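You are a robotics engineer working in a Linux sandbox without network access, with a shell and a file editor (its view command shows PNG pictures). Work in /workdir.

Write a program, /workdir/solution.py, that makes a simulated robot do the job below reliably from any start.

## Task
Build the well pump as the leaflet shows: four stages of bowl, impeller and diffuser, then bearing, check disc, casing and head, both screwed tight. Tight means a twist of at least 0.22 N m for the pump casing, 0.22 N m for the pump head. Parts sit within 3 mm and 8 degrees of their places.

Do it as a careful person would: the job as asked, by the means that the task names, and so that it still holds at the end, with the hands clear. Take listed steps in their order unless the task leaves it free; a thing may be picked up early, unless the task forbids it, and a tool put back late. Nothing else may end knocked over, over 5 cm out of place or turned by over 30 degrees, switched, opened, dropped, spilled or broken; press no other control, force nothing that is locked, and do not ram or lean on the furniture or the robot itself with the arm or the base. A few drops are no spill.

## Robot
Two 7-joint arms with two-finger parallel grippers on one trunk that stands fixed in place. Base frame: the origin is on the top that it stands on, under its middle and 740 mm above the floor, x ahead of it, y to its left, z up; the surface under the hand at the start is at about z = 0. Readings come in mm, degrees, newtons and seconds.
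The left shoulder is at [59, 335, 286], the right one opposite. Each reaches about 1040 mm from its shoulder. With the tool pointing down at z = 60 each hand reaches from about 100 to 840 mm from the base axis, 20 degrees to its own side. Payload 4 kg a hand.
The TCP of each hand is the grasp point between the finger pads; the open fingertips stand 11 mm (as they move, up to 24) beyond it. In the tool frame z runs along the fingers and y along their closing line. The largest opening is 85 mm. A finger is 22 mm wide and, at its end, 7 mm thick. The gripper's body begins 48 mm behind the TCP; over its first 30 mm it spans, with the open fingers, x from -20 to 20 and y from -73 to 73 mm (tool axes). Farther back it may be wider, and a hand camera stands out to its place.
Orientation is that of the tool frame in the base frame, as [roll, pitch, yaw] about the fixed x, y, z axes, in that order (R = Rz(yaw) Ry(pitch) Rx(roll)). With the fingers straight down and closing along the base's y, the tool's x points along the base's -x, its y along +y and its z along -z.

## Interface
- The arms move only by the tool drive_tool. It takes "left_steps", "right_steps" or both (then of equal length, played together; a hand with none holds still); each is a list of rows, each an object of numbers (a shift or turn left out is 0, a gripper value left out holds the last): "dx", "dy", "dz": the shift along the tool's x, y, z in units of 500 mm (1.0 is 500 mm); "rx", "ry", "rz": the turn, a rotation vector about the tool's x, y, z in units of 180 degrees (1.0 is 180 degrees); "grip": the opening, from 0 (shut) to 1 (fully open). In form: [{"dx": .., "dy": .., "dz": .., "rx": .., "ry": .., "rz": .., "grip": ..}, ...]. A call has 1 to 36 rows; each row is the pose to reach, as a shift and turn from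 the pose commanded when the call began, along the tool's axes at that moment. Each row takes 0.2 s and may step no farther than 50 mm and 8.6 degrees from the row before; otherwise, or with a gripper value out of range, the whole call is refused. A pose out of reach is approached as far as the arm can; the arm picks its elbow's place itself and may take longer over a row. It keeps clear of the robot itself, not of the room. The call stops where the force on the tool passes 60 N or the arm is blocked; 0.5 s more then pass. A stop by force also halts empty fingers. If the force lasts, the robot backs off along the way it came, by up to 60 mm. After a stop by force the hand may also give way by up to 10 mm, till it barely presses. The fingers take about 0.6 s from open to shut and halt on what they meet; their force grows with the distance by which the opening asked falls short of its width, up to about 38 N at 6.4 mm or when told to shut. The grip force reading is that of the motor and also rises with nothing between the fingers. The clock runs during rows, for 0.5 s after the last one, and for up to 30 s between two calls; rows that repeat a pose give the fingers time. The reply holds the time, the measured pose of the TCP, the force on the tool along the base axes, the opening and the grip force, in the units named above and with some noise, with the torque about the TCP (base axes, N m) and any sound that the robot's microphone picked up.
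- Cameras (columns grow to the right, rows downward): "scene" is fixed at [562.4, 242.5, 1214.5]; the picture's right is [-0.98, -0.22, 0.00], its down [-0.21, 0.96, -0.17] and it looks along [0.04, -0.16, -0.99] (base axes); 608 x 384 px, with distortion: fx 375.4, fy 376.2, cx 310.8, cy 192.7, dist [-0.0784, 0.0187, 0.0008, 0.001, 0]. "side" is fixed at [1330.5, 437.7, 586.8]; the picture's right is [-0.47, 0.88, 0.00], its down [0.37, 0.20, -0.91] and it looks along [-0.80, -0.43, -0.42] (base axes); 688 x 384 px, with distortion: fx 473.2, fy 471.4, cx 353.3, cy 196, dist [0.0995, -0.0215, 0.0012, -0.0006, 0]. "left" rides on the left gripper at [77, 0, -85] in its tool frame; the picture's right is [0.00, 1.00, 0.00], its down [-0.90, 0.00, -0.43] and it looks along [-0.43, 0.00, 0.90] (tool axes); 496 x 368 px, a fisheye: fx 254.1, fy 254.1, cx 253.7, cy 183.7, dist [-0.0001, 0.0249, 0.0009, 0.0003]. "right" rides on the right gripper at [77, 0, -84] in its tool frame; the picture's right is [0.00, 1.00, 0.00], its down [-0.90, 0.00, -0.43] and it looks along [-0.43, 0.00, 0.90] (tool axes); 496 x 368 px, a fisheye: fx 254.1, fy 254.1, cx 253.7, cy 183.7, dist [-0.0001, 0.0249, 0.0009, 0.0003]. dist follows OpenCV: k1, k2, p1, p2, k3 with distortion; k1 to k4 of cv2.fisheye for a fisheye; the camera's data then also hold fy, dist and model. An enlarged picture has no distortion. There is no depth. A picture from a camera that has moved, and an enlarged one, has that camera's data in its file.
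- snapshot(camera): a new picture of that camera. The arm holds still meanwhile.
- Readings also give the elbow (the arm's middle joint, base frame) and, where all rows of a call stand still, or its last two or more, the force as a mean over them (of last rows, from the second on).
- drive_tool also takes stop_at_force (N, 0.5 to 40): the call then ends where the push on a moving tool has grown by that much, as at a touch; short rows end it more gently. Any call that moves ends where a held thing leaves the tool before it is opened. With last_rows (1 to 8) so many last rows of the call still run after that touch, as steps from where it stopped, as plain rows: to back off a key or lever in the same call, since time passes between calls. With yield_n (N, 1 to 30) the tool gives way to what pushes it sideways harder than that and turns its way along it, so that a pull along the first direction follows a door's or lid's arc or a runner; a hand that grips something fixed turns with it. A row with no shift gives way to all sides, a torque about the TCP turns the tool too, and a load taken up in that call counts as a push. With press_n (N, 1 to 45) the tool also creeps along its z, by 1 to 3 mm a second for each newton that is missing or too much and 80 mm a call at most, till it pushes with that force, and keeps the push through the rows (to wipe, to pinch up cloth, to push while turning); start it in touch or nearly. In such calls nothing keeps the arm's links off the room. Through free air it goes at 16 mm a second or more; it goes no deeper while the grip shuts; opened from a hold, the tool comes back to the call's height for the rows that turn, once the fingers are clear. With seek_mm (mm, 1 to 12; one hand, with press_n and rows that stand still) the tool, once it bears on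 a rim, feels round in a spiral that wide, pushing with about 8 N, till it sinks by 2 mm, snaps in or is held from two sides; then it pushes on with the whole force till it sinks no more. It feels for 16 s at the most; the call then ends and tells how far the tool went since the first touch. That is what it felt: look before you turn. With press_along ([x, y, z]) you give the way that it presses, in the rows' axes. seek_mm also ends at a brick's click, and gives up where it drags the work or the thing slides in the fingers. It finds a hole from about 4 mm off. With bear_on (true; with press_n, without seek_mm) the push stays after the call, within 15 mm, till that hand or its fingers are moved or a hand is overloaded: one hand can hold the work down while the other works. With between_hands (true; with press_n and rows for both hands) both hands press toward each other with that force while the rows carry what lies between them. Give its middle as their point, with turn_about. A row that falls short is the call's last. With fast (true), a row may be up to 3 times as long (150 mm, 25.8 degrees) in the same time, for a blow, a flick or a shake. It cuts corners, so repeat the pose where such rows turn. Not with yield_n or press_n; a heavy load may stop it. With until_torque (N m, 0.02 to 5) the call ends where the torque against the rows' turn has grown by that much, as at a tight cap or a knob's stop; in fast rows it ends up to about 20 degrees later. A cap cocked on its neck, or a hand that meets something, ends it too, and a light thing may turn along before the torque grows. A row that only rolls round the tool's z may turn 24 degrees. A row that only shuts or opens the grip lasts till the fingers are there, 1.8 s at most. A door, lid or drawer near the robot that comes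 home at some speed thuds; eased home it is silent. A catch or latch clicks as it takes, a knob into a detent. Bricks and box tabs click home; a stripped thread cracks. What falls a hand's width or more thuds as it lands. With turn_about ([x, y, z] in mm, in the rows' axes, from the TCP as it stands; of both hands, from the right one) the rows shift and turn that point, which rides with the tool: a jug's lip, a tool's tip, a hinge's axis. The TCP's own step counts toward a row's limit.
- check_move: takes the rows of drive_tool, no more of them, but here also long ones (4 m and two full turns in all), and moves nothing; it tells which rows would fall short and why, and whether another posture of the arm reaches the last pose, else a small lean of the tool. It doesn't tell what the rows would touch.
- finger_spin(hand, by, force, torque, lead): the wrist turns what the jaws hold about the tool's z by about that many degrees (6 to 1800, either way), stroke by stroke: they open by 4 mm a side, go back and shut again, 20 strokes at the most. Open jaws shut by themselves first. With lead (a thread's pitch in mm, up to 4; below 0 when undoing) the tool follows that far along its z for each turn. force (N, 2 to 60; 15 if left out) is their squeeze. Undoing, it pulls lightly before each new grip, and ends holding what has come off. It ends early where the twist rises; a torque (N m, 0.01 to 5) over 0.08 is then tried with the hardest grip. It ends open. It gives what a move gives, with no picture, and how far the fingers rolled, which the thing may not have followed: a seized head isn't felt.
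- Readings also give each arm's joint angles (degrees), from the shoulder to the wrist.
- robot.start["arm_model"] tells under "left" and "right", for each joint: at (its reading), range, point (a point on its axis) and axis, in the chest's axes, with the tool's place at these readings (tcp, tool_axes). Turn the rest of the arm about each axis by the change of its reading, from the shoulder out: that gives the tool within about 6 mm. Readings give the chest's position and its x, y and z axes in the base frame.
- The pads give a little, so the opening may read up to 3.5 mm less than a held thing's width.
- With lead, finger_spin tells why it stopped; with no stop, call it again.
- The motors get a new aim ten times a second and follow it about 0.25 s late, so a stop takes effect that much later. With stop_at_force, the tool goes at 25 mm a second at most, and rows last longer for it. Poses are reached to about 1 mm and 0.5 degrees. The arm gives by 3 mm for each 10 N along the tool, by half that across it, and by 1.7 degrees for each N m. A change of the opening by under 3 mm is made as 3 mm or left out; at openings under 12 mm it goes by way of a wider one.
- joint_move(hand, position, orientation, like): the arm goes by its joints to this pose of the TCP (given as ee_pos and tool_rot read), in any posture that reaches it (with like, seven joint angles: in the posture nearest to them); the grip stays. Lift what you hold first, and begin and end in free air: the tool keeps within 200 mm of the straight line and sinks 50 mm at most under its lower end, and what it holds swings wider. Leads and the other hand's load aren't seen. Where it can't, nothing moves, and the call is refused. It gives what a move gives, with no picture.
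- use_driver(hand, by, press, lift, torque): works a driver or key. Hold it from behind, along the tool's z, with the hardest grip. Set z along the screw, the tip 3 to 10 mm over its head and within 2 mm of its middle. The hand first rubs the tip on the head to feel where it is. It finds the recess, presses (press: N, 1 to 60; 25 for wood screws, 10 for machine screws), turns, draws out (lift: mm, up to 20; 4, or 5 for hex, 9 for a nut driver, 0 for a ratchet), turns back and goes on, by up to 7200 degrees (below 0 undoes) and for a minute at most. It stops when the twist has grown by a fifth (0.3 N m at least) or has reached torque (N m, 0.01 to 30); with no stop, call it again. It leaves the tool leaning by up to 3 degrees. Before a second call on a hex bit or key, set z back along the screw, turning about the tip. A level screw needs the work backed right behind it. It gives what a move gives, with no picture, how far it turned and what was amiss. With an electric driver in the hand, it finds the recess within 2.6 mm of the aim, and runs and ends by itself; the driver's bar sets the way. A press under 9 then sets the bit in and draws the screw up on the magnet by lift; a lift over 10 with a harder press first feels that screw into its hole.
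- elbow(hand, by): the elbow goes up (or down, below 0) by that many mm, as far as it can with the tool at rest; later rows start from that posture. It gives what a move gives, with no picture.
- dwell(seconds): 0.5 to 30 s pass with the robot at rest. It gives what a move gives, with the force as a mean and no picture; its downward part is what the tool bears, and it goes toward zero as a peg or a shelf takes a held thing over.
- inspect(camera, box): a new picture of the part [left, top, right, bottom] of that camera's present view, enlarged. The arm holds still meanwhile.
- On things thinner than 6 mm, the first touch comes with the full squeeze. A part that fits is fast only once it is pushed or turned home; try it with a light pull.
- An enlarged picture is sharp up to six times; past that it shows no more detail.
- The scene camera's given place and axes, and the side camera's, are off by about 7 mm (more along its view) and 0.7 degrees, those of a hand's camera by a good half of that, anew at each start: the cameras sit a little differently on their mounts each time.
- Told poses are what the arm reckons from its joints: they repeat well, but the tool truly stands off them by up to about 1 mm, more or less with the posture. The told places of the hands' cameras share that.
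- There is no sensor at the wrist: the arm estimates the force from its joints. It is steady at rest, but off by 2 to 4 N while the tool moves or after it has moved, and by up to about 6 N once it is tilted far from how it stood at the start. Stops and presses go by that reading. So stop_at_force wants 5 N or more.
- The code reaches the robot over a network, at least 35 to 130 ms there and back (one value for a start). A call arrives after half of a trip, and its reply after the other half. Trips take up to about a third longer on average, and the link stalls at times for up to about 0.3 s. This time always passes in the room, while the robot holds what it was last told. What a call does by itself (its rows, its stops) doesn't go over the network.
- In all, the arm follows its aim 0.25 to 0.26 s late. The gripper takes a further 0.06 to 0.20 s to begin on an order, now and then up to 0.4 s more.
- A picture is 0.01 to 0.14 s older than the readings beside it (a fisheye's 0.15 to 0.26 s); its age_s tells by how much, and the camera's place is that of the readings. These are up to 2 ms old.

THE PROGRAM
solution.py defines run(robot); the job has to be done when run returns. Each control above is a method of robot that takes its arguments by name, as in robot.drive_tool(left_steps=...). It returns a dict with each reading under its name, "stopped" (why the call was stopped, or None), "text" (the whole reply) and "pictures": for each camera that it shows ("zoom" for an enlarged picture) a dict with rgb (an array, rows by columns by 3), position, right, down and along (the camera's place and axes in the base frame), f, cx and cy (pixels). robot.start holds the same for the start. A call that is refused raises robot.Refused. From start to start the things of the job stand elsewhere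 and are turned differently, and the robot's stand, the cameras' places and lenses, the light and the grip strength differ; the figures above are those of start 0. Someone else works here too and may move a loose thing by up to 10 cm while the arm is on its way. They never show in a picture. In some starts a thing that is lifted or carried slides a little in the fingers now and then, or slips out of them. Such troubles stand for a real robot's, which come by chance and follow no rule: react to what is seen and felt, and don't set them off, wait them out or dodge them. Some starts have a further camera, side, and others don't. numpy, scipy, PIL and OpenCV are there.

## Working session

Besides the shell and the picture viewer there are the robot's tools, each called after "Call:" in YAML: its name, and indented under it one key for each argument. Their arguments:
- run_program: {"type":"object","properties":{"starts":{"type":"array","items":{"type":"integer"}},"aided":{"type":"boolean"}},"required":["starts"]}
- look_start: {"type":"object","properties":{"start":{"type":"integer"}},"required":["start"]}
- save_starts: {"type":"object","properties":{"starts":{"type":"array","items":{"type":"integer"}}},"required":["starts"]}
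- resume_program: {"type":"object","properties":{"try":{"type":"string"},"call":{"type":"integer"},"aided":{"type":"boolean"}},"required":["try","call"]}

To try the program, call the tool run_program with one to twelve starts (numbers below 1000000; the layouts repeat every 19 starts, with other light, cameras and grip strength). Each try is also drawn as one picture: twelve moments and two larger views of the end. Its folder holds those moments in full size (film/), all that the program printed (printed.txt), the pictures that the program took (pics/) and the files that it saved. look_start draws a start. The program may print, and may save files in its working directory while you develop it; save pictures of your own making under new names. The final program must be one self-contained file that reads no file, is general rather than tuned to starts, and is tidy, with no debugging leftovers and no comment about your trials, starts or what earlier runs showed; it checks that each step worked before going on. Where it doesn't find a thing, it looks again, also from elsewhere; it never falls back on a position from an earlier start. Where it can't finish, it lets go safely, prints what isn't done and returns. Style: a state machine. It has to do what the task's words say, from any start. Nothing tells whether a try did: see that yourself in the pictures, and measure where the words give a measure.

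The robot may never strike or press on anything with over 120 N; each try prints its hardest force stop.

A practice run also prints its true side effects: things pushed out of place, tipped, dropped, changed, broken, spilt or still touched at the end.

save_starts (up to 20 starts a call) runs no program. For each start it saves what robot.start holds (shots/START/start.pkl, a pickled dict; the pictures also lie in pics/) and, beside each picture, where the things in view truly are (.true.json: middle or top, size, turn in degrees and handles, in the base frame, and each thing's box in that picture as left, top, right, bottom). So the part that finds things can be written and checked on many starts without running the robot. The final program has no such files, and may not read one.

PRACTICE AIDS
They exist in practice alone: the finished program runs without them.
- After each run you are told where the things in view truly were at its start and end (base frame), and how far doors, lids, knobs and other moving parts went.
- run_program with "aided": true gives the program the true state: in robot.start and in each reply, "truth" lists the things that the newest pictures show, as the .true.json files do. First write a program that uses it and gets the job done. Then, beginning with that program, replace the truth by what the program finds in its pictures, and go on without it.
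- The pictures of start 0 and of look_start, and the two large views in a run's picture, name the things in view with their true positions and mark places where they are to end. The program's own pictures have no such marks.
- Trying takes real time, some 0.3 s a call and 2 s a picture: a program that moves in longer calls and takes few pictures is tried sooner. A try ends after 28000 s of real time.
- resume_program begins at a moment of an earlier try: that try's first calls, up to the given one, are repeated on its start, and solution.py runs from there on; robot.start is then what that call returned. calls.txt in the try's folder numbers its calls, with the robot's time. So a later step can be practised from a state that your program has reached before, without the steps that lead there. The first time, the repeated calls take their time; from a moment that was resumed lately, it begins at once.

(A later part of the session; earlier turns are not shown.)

```bash
cd /workdir && ls -la . dev tmp runs && cat dev/base.py && cat dev/e6.py
```

```text
.:
total 56
drwxr-xr-x  8 agent agent  4096 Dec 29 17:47 .
drwxr-xr-x 22 root  root   4096 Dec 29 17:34 ..
drwxr-xr-x  2 agent agent  4096 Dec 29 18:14 dev
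drwxr-xr-x  2 agent agent  4096 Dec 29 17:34 pics
drwxr-xr-x  9 agent agent  4096 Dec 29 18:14 runs
drwxr-xr-x 21 agent agent  4096 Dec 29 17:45 shots
-rw-r--r--  1 agent agent 21922 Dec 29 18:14 solution.py
drwxr-xr-x  3 agent agent  4096 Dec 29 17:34 start0
drwxr-xr-x  2 agent agent  4096 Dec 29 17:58 tmp

dev:
total 52
drwxr-xr-x 2 agent agent 4096 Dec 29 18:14 .
drwxr-xr-x 8 agent agent 4096 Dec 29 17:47 ..
-rw-r--r-- 1 agent agent 8141 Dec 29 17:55 base.py
-rw-r--r-- 1 agent agent  893 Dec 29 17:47 e1.py
-rw-r--r-- 1 agent agent 1372 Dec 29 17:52 e2.py
-rw-r--r-- 1 agent agent 1737 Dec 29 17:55 e3.py
-rw-r--r-- 1 agent agent 1717 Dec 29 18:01 e4.py
-rw-r--r-- 1 agent agent 3164 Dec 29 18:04 e5.py
-rw-r--r-- 1 agent agent 3427 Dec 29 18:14 e6.py
-rw-r--r-- 1 agent agent 5853 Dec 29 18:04 p1_geom.py
-rw-r--r-- 1 agent agent 2919 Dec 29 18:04 p4_room.py

runs:
total 36
drwxr-xr-x 9 agent agent 4096 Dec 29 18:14 .
drwxr-xr-x 8 agent agent 4096 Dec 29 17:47 ..
drwxr-xr-x 4 agent agent 4096 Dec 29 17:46 002_start0
drwxr-xr-x 4 agent agent 4096 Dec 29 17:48 003_start0
drwxr-xr-x 4 agent agent 4096 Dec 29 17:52 004_start0
drwxr-xr-x 4 agent agent 4096 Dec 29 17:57 005_start0
drwxr-xr-x 4 agent agent 4096 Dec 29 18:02 006_start0
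drwxr-xr-x 4 agent agent 4096 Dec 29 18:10 007_start0
drwxr-xr-x 4 agent agent 4096 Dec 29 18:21 008_start0

tmp:
total 9228
drwxr-xr-x 2 agent agent    4096 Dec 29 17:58 .
drwxr-xr-x 8 agent agent    4096 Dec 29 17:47 ..
-rw-r--r-- 1 agent agent  948018 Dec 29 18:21 a.png
-rw-r--r-- 1 agent agent 1833977 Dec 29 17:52 b.png
-rw-r--r-- 1 agent agent    4416 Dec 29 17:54 ba.py
-rw-r--r-- 1 agent agent     601 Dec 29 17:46 cat.py
-rw-r--r-- 1 agent agent 3268582 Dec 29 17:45 m0.png
-rw-r--r-- 1 agent agent 3339237 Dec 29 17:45 m9.png
-rw-r--r-- 1 agent agent     176 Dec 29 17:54 mL.npy
-rw-r--r-- 1 agent agent     839 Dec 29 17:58 maps.py
-rw-r--r-- 1 agent agent    2993 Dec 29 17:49 meas.py
-rw-r--r-- 1 agent agent     662 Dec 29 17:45 mont.py
-rw-r--r-- 1 agent agent     494 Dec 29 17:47 t1.py
-rw-r--r-- 1 agent agent     848 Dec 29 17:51 t2.py
-rw-r--r-- 1 agent agent    1228 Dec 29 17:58 t3.py
-rw-r--r-- 1 agent agent     684 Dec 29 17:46 tab.py
import numpy as np, cv2, pickle, time
from scipy.spatial.transform import Rotation as Rot

def rpy(a): return Rot.from_euler('xyz', a, degrees=True).as_matrix()
def Rz(d): return Rot.from_euler('z', d, degrees=True).as_matrix()
def Ry(d): return Rot.from_euler('y', d, degrees=True).as_matrix()
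def Rx(d): return Rot.from_euler('x', d, degrees=True).as_matrix()
DOWN = np.diag([-1., 1., -1.])
def tool(yaw=0., tilt=0.):
    """tilt>0: fingers point away from the camera side (forward at yaw 0), camera goes down; tilt<0: camera goes up"""
    return Rz(yaw) @ Ry(-tilt) @ DOWN

class Cam:
    def __init__(s, p):
        s.p = np.array(p['position'], float)
        R = np.array([p['right'], p['down'], p['along']], float)
        u, _, vt = np.linalg.svd(R); s.R = u @ vt
        s.f = p['f']; s.fy = p.get('fy', p['f']); s.cx = p['cx']; s.cy = p['cy']
        s.model = p.get('model'); s.dist = np.array(p.get('dist', [0]*5), float)
        s.rgb = p.get('rgb')
        s.K = np.array([[s.f, 0, s.cx], [0, s.fy, s.cy], [0, 0, 1.]])
    def project(s, P):
        P = np.asarray(P, float); sh = P.shape[:-1]
        q = (P.reshape(-1, 3) - s.p) @ s.R.T
        if s.model == 'fisheye':
            r = np.hypot(q[:, 0], q[:, 1]) + 1e-12
            t = np.arctan2(r, q[:, 2]); k = s.dist
            td = t*(1 + k[0]*t**2 + k[1]*t**4 + k[2]*t**6 + k[3]*t**8)
            x, y = q[:, 0]/r*td, q[:, 1]/r*td
        else:
            x, y = q[:, 0]/q[:, 2], q[:, 1]/q[:, 2]
            if s.model:
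                k1, k2, p1, p2, k3 = s.dist; r2 = x*x+y*y
                g = 1+k1*r2+k2*r2**2+k3*r2**3
                x, y = x*g+2*p1*x*y+p2*(r2+2*x*x), y*g+p1*(r2+2*y*y)+2*p2*x*y
        return np.stack([s.f*x+s.cx, s.fy*y+s.cy], -1).reshape(sh+(2,))
    def ray(s, uv):
        uv = np.asarray(uv, float); sh = uv.shape[:-1]; uv = uv.reshape(-1, 1, 2)
        if s.model == 'fisheye': n = cv2.fisheye.undistortPoints(uv, s.K, s.dist[:4])
        else: n = cv2.undistortPoints(uv, s.K, s.dist)
        d = np.c_[n.reshape(-1, 2), np.ones(len(uv))] @ s.R
        return (d/np.linalg.norm(d, axis=1, keepdims=True)).reshape(sh+(3,))
    def at_z(s, uv, z):
        d = s.ray(uv); return s.p + d*((z-s.p[2])/d[..., 2])[..., None]

class Arm:
    def __init__(s, robot, side):
        s.robot, s.side = robot, side; s.take(robot.start)
    def take(s, r):
        k = s.side+'_'
        if k+'ee_pos' in r:
            s.p = np.array(r[k+'ee_pos'], float); s.R = rpy(r[k+'tool_rot'])
            s.F = np.array(r[k+'ft_force']); s.T = np.array(r[k+'torque']); s.gap = r[k+'finger_gap']; s.gf = r[k+'finger_force']
            s.q = np.array(r[k+'joint angles'])
        s.last = r
        return r
    def rows(s, p, R, step=45., turn=8., grip=None, p0=None, R0=None):
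        p0 = s.p if p0 is None else p0; R0 = s.R if R0 is None else R0
        rv = Rot.from_matrix(R0.T @ R).as_rotvec()
        n = int(max(1, np.ceil(np.linalg.norm(p-p0)/step), np.ceil(np.degrees(np.linalg.norm(rv))/turn)))
        return [(p0+(p-p0)*k/n, R0 @ Rot.from_rotvec(rv*k/n).as_matrix(), grip) for k in range(1, n+1)]
    def enc(s, poses):
        out = []
        for p, R, g in poses:
            d = s.R.T @ (p-s.p)/500; rv = Rot.from_matrix(s.R.T @ R).as_rotvec()/np.pi
            row = dict(dx=d[0], dy=d[1], dz=d[2], rx=rv[0], ry=rv[1], rz=rv[2])
            if g is not None: row['grip'] = g/85.
            out.append({k: float(v) for k, v in row.items()})
        return out
    def drive(s, poses, **kw):
        return s.take(s.robot.drive_tool(**{s.side+'_steps': s.enc(poses)}, **kw))
    def go(s, p, R=None, step=45., turn=8., grip=None, hold=0, **kw):
        p = np.array(p, float); R = s.R if R is None else R
        poses = s.rows(p, R, step, turn, grip); poses += poses[-1:]*hold
        while poses:
            r = s.drive(poses[:36], **kw); poses = poses[36:]
            if r['stopped']: print('STOP', r['stopped']); break
        return r
    def grip(s, g, n=1, **kw):
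        return s.take(s.robot.drive_tool(**{s.side+'_steps': [dict(grip=g/85.)]*n}, **kw))
    def snap(s):
        r = s.robot.snapshot(camera=s.side); return Cam(r['pictures'][s.side])
    def zoom(s, P, half, cam=None):
        pass
    def say(s, tag=''):
        print(tag, s.side, 't', s.last.get('time'), 'p', s.p, 'rpy', np.round(Rot.from_matrix(s.R).as_euler('xyz', degrees=True), 1), 'F', s.F, 'T', s.T, 'gap', s.gap, s.gf, 'q', s.q, 'stop', s.last['stopped'])

def zoom(arm, cam0, P, size):
    """zoom of the hand camera round point P, size mm high"""
    k = arm.side
    cp = arm.p + arm.R @ cam0['off']; CR = cam0['R'] @ arm.R.T
    c = Cam(dict(position=cp, right=CR[0], down=CR[1], along=CR[2], **cam0['lens']))
    u, v = c.project(np.array(P, float))
    h = max(size/np.linalg.norm(np.array(P)-cp)*c.f/2, 31); w = h*496/368
    box = [int(max(0,u-w)), int(max(0,v-h)), int(min(495,u+w)), int(min(367,v+h))]
    r = arm.robot.inspect(camera=k, box=box)
    return Cam(r['pictures']['zoom'])
def mount(arm):
    p = arm.robot.start['pictures'][arm.side]; c = Cam(p)
    return dict(off=arm.R.T @ (c.p-arm.p), R=c.R @ arm.R, lens={k: p[k] for k in ('f','fy','cx','cy','dist','model')})

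class Kin:
    def __init__(s, start, side):
        m = start['arm_model'][side]
        C = np.array(start['chest axes'], float).T; c = np.array(start['chest position'], float)
        s.at = np.array(m['at']); s.lim = np.array(m['range'])
        s.pt = np.array(m['point']) @ C.T + c; s.ax = np.array(m['axis']) @ C.T
        s.ax /= np.linalg.norm(s.ax, axis=1, keepdims=True)
        s.tcp = C @ m['tcp'] + c; s.R0 = C @ np.array(m['tool_axes']).T
    def fk(s, q):
        R = np.eye(3); t = np.zeros(3); pts = []; axs = []
        Rs = Rot.from_rotvec(s.ax*np.radians(q-s.at)[:, None]).as_matrix()
        for i in range(7):
            pts.append(R @ s.pt[i]+t); axs.append(R @ s.ax[i])
            t = t + R @ (s.pt[i]-Rs[i] @ s.pt[i]); R = R @ Rs[i]
        return R @ s.tcp+t, R @ s.R0, np.array(pts), np.array(axs)
    def ik(s, p, R, q0, it=60):
        q = np.array(q0, float)
        for k in range(it):
            t, Rq, pts, axs = s.fk(q)
            e = np.r_[(p-t)/300, Rot.from_matrix(R @ Rq.T).as_rotvec()]
            J = np.r_[np.cross(axs, t-pts).T/300, axs.T]
            Ji = J.T @ np.linalg.inv(J @ J.T+1e-3*np.eye(6))
            dq = Ji @ e
            dq += (np.eye(7)-Ji @ J) @ np.radians(np.array([0,0,-q[2],0,0,0,0]))*0.3*(k < it-10)
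            dq *= min(1, 0.4/np.abs(dq).max())
            q = np.clip(q+np.degrees(dq), s.lim[:, 0]+2, s.lim[:, 1]-2)
        return q, np.linalg.norm(e)*300
def eul(R): return [float(x) for x in Rot.from_matrix(R).as_euler('xyz', degrees=True)]
def hand(az, tilt):
    """fingers lean towards azimuth az by tilt, camera on the upper side"""
    return Rz(az) @ Ry(-tilt) @ np.diag([1., -1., -1.])
def jump(A, K, p, R):
    p=np.array(p,float); sh=K.pt[1]; az=np.degrees(np.arctan2(*(p-sh)[1::-1]))
    best=None
    for q7 in (0,-120,120):
        q,e=K.ik(p,R,np.array([az*(-1 if A.side=='left' else 1),45,0,90,0,30,q7]))
        if best is None or e<best[1]-0.5: best=(q,e)
    r=A.take(A.robot.joint_move(hand=A.side,position=[float(x) for x in p],orientation=eul(R),like=[float(x) for x in best[0]]))
    if r['stopped'] or best[1]>1: print('jump',r['stopped'],best)
    return r
def aim(m, P, dist, R):
    """TCP place so that the camera is straight above P"""
    return np.array(P,float)+[0,0,dist]-R@m['off']
np.set_printoptions(precision=1,suppress=True,linewidth=200)
def tip(g): return 11+np.sqrt(57**2-(g/2-5.5)**2)-43.3
def tcp_for(P, az, t, g, low, fwd=3.):
    """TCP place for a part with its bottom middle at P, pad corner `low` above it"""
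    c, s = np.cos(np.radians(t)), np.sin(np.radians(t))
    f = -11*c+tip(g)*s+fwd; u = 11*s+tip(g)*c+low
    return np.array(P,float)+Rz(az)@[-f,0,u]
def settle(A,p,R,n=2):
    for i in range(n):
        A.go(p,R,hold=0)
        if np.linalg.norm(A.p-p)<0.3: break
def tr(r,name=None):
    return [(t['name'],t['centre'],t['yaw'],t['tilt']) for t in r.get('truth',[]) if (name is None or name in t['name']) and t['centre'][2]>35]
LEAFLET_LEAN,LEAFLET_WIDTH,LEAFLET_HEIGHT,WALL_BEHIND_LEAFLET=35,430,310,220
MODEL=@MODEL@
def run(robot):
    np.set_printoptions(precision=1,suppress=True,linewidth=200)
    r=robot.dwell(seconds=0.5); robot.start.update({k:v for k,v in r.items() if k!='pictures'}); print(list(robot.start))
    L=Arm(robot,'left'); Rr=Arm(robot,'right'); mL=mount(L)
    CL=Chain(MODEL,'left'); CR=Chain(MODEL,'right')
    S=np.array([485.25,6.0,0.])
    cur=[Pose(L.p,22,30)]
    def mv(goal,step=45,grip=None,**kw):
        poses=[(s.p,s.axes,grip) for s in replace(cur[0],p=L.p).steps_to(goal,step)]
        while poses:
            r=L.drive(poses[:36],**kw); poses=poses[36:]
            if r['stopped']: print(r['stopped']); break
        cur[0]=goal
        return r
    def extra(r): return [l for l in r['text'].split('\n') if not l.startswith(('left_','right_','chest'))]
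    def truth():
        r=robot.inspect(camera='side',box=[300,130,460,290]); print([(t['name'],t['centre'],t['yaw'],t['tilt']) for t in r['truth'] if t['name'] in('pump casing','pump head','top bearing','check disc')])
    C=np.array([544,-113,28.]); H=np.array([117,-197,0.])
    ob=Obstacles([upright(S,78,12),upright(S,30,202),upright([-20,0],60,900),upright(H,28,40)],Leaflet(np.array([700,-270,0.]),np.array([0,-1,0.])),upright(CL.shoulder,50,340),CR.body(Rr.q,85))
    gp=Pose(C-tool_axes(-190,-30)@[0,0,5],-190,-30)
    o=rehearse(CL,L.q,cur[0],[(gp.raised_to(260),80),(gp,80)],ob); print(o)
    opts=[]
    for spot in ([544,-113],[600,-100],[640,0],[350,-100],[620,100]):
        for az in range(-180,100,20):
            sp=Pose(at_height(spot,68)-tool_axes(az,60)@[0,0,5],az,60)
            o2=rehearse(CL,o[0],gp,[(gp.raised_to(300),56),(sp.raised_to(300),56),(sp,56)],ob)
            if o2: opts.append((-min(o2[1],15)-min(o2[2],20),len(opts),sp,at_height(spot,0))); 
    print([(o[0],o[2].az,o[3]) for o in opts])
    _,_,sp,spot=min(opts)
    mv(gp.raised_to(260),grip=80); mv(gp.shifted([0,0,40])); mv(gp,step=15); mv(gp); L.say('at'); L.grip(0); L.say('shut')
    mv(gp.raised_to(100)); L.take(robot.dwell(seconds=1)); L.say('lift'); L.snap()
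    mv(gp.raised_to(300)); mv(sp.raised_to(300)); L.say('turned'); L.snap(); truth()
    mv(sp.shifted([0,0,12])); mv(sp.shifted([0,0,-8]),step=2,stop_at_force=7); L.say('set'); print(sp.p); L.grip(80); truth()
    mv(sp.shifted(-sp.axes[:,2]*70)); mv(cur[0].raised_to(250)); 
    look=Pose(aim(mL,spot,300,tool_axes(22,30)),22,30); mv(look); zoom(L,mL,spot+[0,0,136],75); truth()
    r=robot.snapshot(camera='left'); spot=at_height([t['centre'] for t in r['truth'] if t['name']=='pump casing'][0],0)+[0,0.7,0]
    top=Pose(spot+[0,0,136-5],0,0); mv(top.raised_to(200)); mv(top,step=15); mv(top); L.say('top'); L.grip(0); L.say('shut'); 
    off=spot-L.p
    mv(top.raised_to(345)); L.take(robot.dwell(seconds=1)); L.say('lift'); L.snap()
    over=Pose(S+[0,0,210]-off,0,0); mv(over); mv(over); mv(over.shifted([0,0,-22]),step=10); mv(cur[0]);zoom(L,mL,S+[0,0,190],75); truth()
    mv(over.shifted([0,0,-40]),step=2,stop_at_force=8); L.say('in'); print(L.p+off)
    mv(over.shifted([0,0,-135]),step=5,stop_at_force=10); L.say('down'); print(L.p+off)
    mv(over.shifted([0,0,-165]),step=1,stop_at_force=10); L.say('seat'); print(L.p+off); truth()
    for i in range(3):
        r=L.take(robot.finger_spin(hand='left',by=360,force=30,lead=1.5,torque=0.3)); L.say('spin'); print(extra(r)); truth()
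```

View /workdir/tmp/a.png

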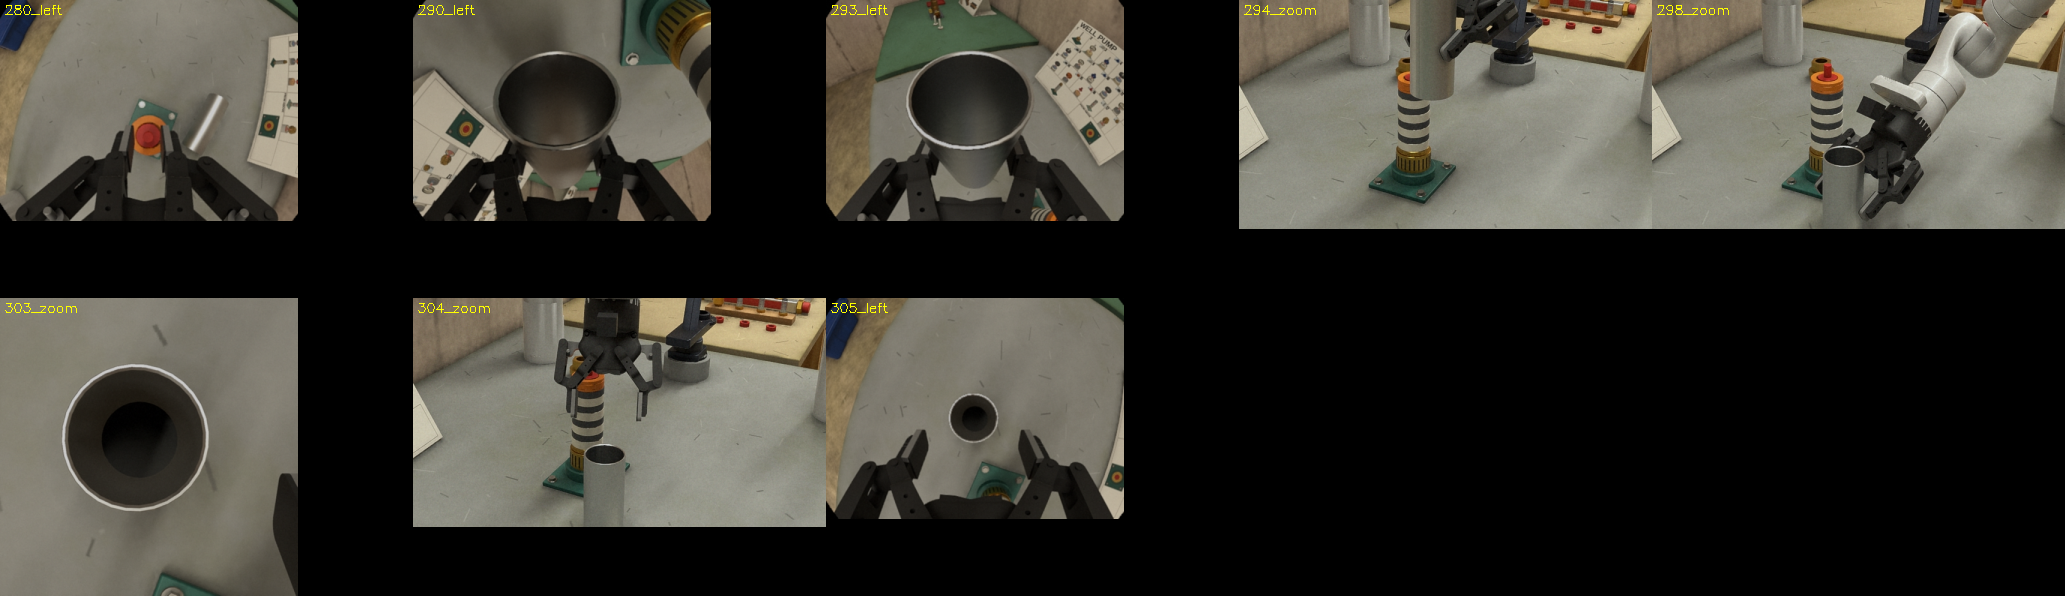

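```bash
cd /workdir && cat runs/008_start0/printed.txt | cut -c1-400; tail -30 runs/008_start0/calls.txt | cut -c1-160; cat dev/p1_geom.py dev/p4_room.py
```

```text
['stopped', 'text', 'time', 'left_ee_pos', 'left_tool_rot', 'left_ft_force', 'left_torque', 'left_finger_gap', 'left_finger_force', 'left_joint angles', 'left_elbow', 'right_ee_pos', 'right_tool_rot', 'right_ft_force', 'right_torque', 'right_finger_gap', 'right_finger_force', 'right_joint angles', 'right_elbow', 'chest position', 'chest axes', 'taken', 'truth', 'pictures', 'arm_model', 'left_mean 
(array([52.6, 52. ,  1.8, 89. , 49.8, 23.8, 94.8]), np.float64(15.93947374084589), np.float64(24.83505062178577))
[(np.float64(-20.11279710317237), -40, array([ 350., -100.,    0.])), (np.float64(-20.03552426587268), -100, array([620., 100.,   0.])), (np.float64(-27.485614060362536), -80, array([620., 100.,   0.])), (np.float64(-32.74624716457592), -20, array([620., 100.,   0.])), (np.float64(-30.881904571185444), 0, array([620., 100.,   0.]))]
at left t 369.2 p [ 542.8 -112.2   33.4] rpy [179.9  30.1 170.3] F [-0.7  1.1 -0.1] T [-0.1 -0.1 -0.1] gap 80.0 0.1 q [52.6 52.   1.7 88.6 49.8 24.4 94.6] stop None
shut left t 370.9 p [ 542.3 -112.    32.7] rpy [-179.9   29.8  170.4] F [-2.4  2.2 -2.7] T [-0.2 -0.6 -0.1] gap 55.6 37.6 q [52.1 52.1  1.2 88.5 49.5 24.5 95. ] stop None
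lift left t 373.6 p [ 541.3 -113.1   99.7] rpy [179.8  30.2 169.8] F [ 0.6  0.5 -4. ] T [ 0.1  0.1 -0. ] gap 55.6 37.0 q [ 49.   45.6  -4.5  87.3  46.5  32.2 101.8] stop None
turned left t 381.2 p [614.9 101.  299. ] rpy [179.8 -59.9 -19.7] F [-0.3 -1.5 -6.2] T [ 0.1 -0.3  0.2] gap 55.6 37.7 q [-15.5  26.4 -53.  119.9 -48.3 -30.7  55.7] stop None
[('top bearing', [486.0, 5.0, 171.0], 10.0, 0), ('check disc', [485.0, 6.0, 188.0], 53.0, 0), ('pump casing', [620.0, 99.0, 297.0], 160.0, 180), ('pump head', [117.0, -197.0, 20.0], -75.0, 0)]
stopped in row 10 (left hand): the force on the tool changed by as much as was asked; the commanded pose now lies on the row's line, as far along as the tool got
set left t 385.6 p [616.  101.9  69.6] rpy [179.9 -59.9 -19.8] F [-0.6  0.  -2.7] T [ 0. -0.  0.] gap 55.6 37.4 q [ -7.   65.4 -43.7 126.4 -15.8 -67.8  42.8] stop stopped in row 10 (left hand): the force on the tool changed by as much as was asked; the commanded pose now lies on the row's line, as far along as the tool got
[615.9 101.5  70.5]
[]
[]
Traceback (most recent call last):
  File "solution.py", line 407, in run
    r=robot.snapshot(camera='left'); spot=at_height([t['centre'] for t in r['truth'] if t['name']=='pump casing'][0],0)+[0,0.7,0]
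                                                    ~~~~~~~~~~~~~~~~~~~~~~~~~~~~~~~~~~~~~~~~~~~~~~~~~~~~~~~~~~~~~^^^
IndexError: list index out of range
234 351.6 s drive_tool
235 352.6 s drive_tool
236 355.6 s drive_tool
237 356.8 s drive_tool
238 357.5 s drive_tool
239 357.6 s inspect
240 357.7 s snapshot
241 358.8 s dwell
242 365.7 s drive_tool
243 367.3 s drive_tool
244 368.4 s drive_tool
245 369.2 s drive_tool
246 370.9 s drive_tool
247 372.0 s drive_tool
248 373.6 s dwell
249 373.7 s snapshot
250 375.4 s drive_tool
251 381.2 s drive_tool
252 381.3 s snapshot
253 381.4 s inspect
254 383.0 s drive_tool
255 385.6 s drive_tool
256 386.7 s drive_tool
257 386.8 s inspect
258 387.8 s drive_tool
259 389.2 s drive_tool
260 392.1 s drive_tool
261 392.2 s inspect
262 392.2 s inspect
263 392.3 s snapshot
"""Builds the well pump: four stages, bearing, check disc, casing and head.

The hands work leaning, with their cameras on the upper side.  The shaft then
passes beside the palm, so each part is carried right down to its seat, and the
camera looks straight down on what is held.  Lengths are in mm, angles in degrees.
"""
from dataclasses import dataclass, field, replace

import cv2
import numpy as np
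from scipy.ndimage import gaussian_filter1d
from scipy.optimize import least_squares
from scipy.spatial.transform import Rotation

UP = np.array([0.0, 0.0, 1.0])


# ---------------------------------------------------------------- geometry

def norm(v):
    return float(np.linalg.norm(v))


def wrap(angle, period=360.0):
    return (angle + period / 2) % period - period / 2


def heading(angle):
    """The level unit vector(s) at these bearings."""
    a = np.radians(angle)
    return np.stack([np.cos(a), np.sin(a), np.zeros_like(a)], -1)


def bearing(v):
    return float(np.degrees(np.arctan2(v[1], v[0])))


def at_height(p, z):
    return np.array([p[0], p[1], z], float)


def turn(vector):
    """The rotation matrix of a rotation vector."""
    return Rotation.from_rotvec(vector, degrees=True).as_matrix()


def turn_of(matrix):
    return Rotation.from_matrix(matrix).as_rotvec(degrees=True)


def tool_axes(az, lean):
    """Tool axes with the fingers leaning toward bearing az and the camera on that side."""
    forward, side = heading(az), heading(az - 90.0)
    c, s = np.cos(np.radians(lean)), np.sin(np.radians(lean))
    return np.column_stack([c * forward + s * UP, side, s * forward - c * UP])


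@dataclass(frozen=True)
class Pose:
    """A place of the TCP; az is not wrapped, so it also tells which way the wrist is wound."""
    p: np.ndarray
    az: float
    lean: float

    @property
    def axes(self):
        return tool_axes(self.az, self.lean)

    def shifted(self, by):
        return replace(self, p=self.p + by)

    def raised_to(self, z):
        return replace(self, p=at_height(self.p, z))

    def steps_to(self, goal, step=45.0, angle=8.0):
        """Evenly spaced poses after this one, up to the goal."""
        swing = np.hypot(goal.az - self.az, goal.lean - self.lean)
        count = int(max(1, np.ceil(norm(goal.p - self.p) / step), np.ceil(swing / angle)))
        return [Pose(self.p + (goal.p - self.p) * t, self.az + (goal.az - self.az) * t,
                     self.lean + (goal.lean - self.lean) * t)
                for t in np.arange(1, count + 1) / count]


def finger_tip(gap):
    """How far the fingertips stand beyond the TCP at this opening."""
    return np.sqrt(57.0 ** 2 - (gap / 2 - 5.5) ** 2) - 32.3


class Chain:
    """The kinematics of one arm."""

    def __init__(self, start, side):
        model = start["arm_model"][side]
        chest, origin = np.array(start["chest axes"], float).T, np.array(start["chest position"], float)
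        self.zero, self.range = np.array(model["at"]), np.array(model["range"])
        self.points = np.array(model["point"]) @ chest.T + origin
        self.axes = np.array(model["axis"]) @ chest.T
        self.axes /= np.linalg.norm(self.axes, axis=1, keepdims=True)
        self.skew = np.cross(np.eye(3)[None], self.axes[:, None])
        self.skew2 = self.skew @ self.skew
        self.tcp, self.tool = chest @ model["tcp"] + origin, chest @ np.array(model["tool_axes"]).T
        self.shoulder = at_height(self.points[0], self.points[1, 2])

    def forward(self, q):
        """The TCP, the tool's axes, and a point on each joint with that joint's axis."""
        a = np.radians(q - self.zero)[:, None, None]
        turns = np.eye(3) + np.sin(a) * self.skew + (1 - np.cos(a)) * self.skew2
        r, t = np.eye(3), np.zeros(3)
        points, axes = np.empty((7, 3)), np.empty((7, 3))
        for i in range(7):
            points[i], axes[i] = r @ self.points[i] + t, r @ self.axes[i]
            r = r @ turns[i]
            t = points[i] - r @ self.points[i]
        return r @ self.tcp + t, r @ self.tool, points, axes

    def follow(self, q, pose):
        """The joints after a short step to the pose, with the least joint motion; None if it fails."""
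        goal = pose.axes
        for _ in range(5):
            tcp, tool, points, axes = self.forward(q)
            error = np.concatenate([(pose.p - tcp) / 300, np.cross(tool.T, goal.T).sum(0) / 2])
            if norm(error) < 0.006:
                return q
            jacobian = np.vstack([np.cross(axes, tcp - points).T / 300, axes.T])
            q = q + np.degrees(jacobian.T @ np.linalg.solve(jacobian @ jacobian.T + 1e-4 * np.eye(6), error))
        return None

    def slack(self, q):
        """The least distance of a joint from its end; an elbow near straight counts as at its end."""
        return min((q - self.range[:, 0]).min(), (self.range[:, 1] - q).min(), q[3] - 12.0)

    def body(self, q, gap):
        """Balls [x, y, z, radius] that cover the pads (first six), the hand, the wrist and the links."""
        tcp, tool, points, _ = self.forward(q)
        tip, y = finger_tip(gap), gap / 2
        half = [(6, y + 3.5, tip - 5, 6), (-6, y + 3.5, tip - 5, 6), (0, y + 6, tip - 22, 11),
                (0, y + 14, tip - 45, 16), (0, y / 2 + 32, -46, 17), (0, 52, -68, 22), (0, 18, -70, 23),
                (45, 22, -155, 32)]
        hand = np.array([(x, s * y, z, r) for x, y, z, r in half for s in (1, -1)]
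                        + [(82, 0, -96, 22), (0, 0, -112, 42), (0, 0, -155, 46), (0, 0, -205, 46),
                           (0, 0, -255, 48), (0, 0, -309, 55)])
        hand[:, :3] = hand[:, :3] @ tool.T + tcp
        links = np.vstack([np.linspace(points[5], points[3], 6)[1:], np.linspace(points[3], self.shoulder, 7)[1:]])
        return np.vstack([hand, np.column_stack([links, [50, 50, 50, 55, 68, 55, 52, 52, 52, 55, 65]])])


# ---------------------------------------------------------------- the room

@dataclass
class Leaflet:
    """The leaflet: the middle of its lower edge and the level direction from there to the wall."""
    foot: np.ndarray
    back: np.ndarray

    def distance(self, points):
        """How far the points are from the leaflet and from the wall behind it."""
        v = points - self.foot
        depth, across = v @ self.back, np.abs(v @ np.cross(UP, self.back))
        slope = np.radians(LEAFLET_LEAN)
        card = np.max([v[:, 2] * np.sin(slope) - depth * np.cos(slope), across - LEAFLET_WIDTH / 2,
                       v[:, 2] - LEAFLET_HEIGHT * np.cos(slope), -depth], axis=0)
        return np.minimum(card, WALL_BEHIND_LEAFLET - depth)


def upright(p, radius, height):
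    """A cylinder [middle, axis, radius, half length] that stands on the table."""
    return np.concatenate([at_height(p, height / 2), UP, [radius, height / 2]])


def cylinder_distance(points, cylinders):
    """The distance of each point from the nearest cylinder."""
    v = points[:, None] - cylinders[:, :3]
    along = (v * cylinders[:, 3:6]).sum(-1)
    out = np.sqrt(np.maximum((v * v).sum(-1) - along ** 2, 0)) - cylinders[:, 6]
    beyond = np.abs(along) - cylinders[:, 7]
    outside = np.hypot(np.maximum(out, 0), np.maximum(beyond, 0))
    return (outside + np.minimum(np.maximum(out, beyond), 0)).min(1)


class Obstacles:
    """What one arm has to stay clear of."""

    def __init__(self, cylinders, leaflet, own_column, other_arm):
        self.cylinders, self.leaflet = np.array(cylinders), leaflet
        self.own_column, self.other_arm = own_column[None], other_arm

    def clearance(self, balls):
        """The room to spare round the arm, after the margin that each kind of obstacle gets."""
        middles, radii = balls[:, :3], balls[:, 3]
        spare = [cylinder_distance(middles, self.cylinders) - radii,
                 (middles[:, 2] - radii)[6:] - 5,
                 cylinder_distance(middles[:24], self.own_column) - radii[:24] - 10,
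                 (np.linalg.norm(middles[:, None] - self.other_arm[:, :3], axis=2)
                  - self.other_arm[:, 3]).min(1) - radii - 20]
        if self.leaflet:
            spare.append(self.leaflet.distance(middles) - radii - 12)
        return min(s.min() for s in spare)


def rehearse(chain, q, start, route, obstacles):
    """Runs a route of (pose, opening) in thought: the last joints and the least room, or None."""
    room, slack = np.inf, np.inf
    for goal, gap in route:
        for pose in start.steps_to(goal, 30.0, 8.0):
            q = chain.follow(q, pose)
            if q is None:
                return None
            room, slack = min(room, obstacles.clearance(chain.body(q, gap))), min(slack, chain.slack(q))
            if room < 0 or slack < 2:
                return None
        start = goal
    return q, room, slack
```

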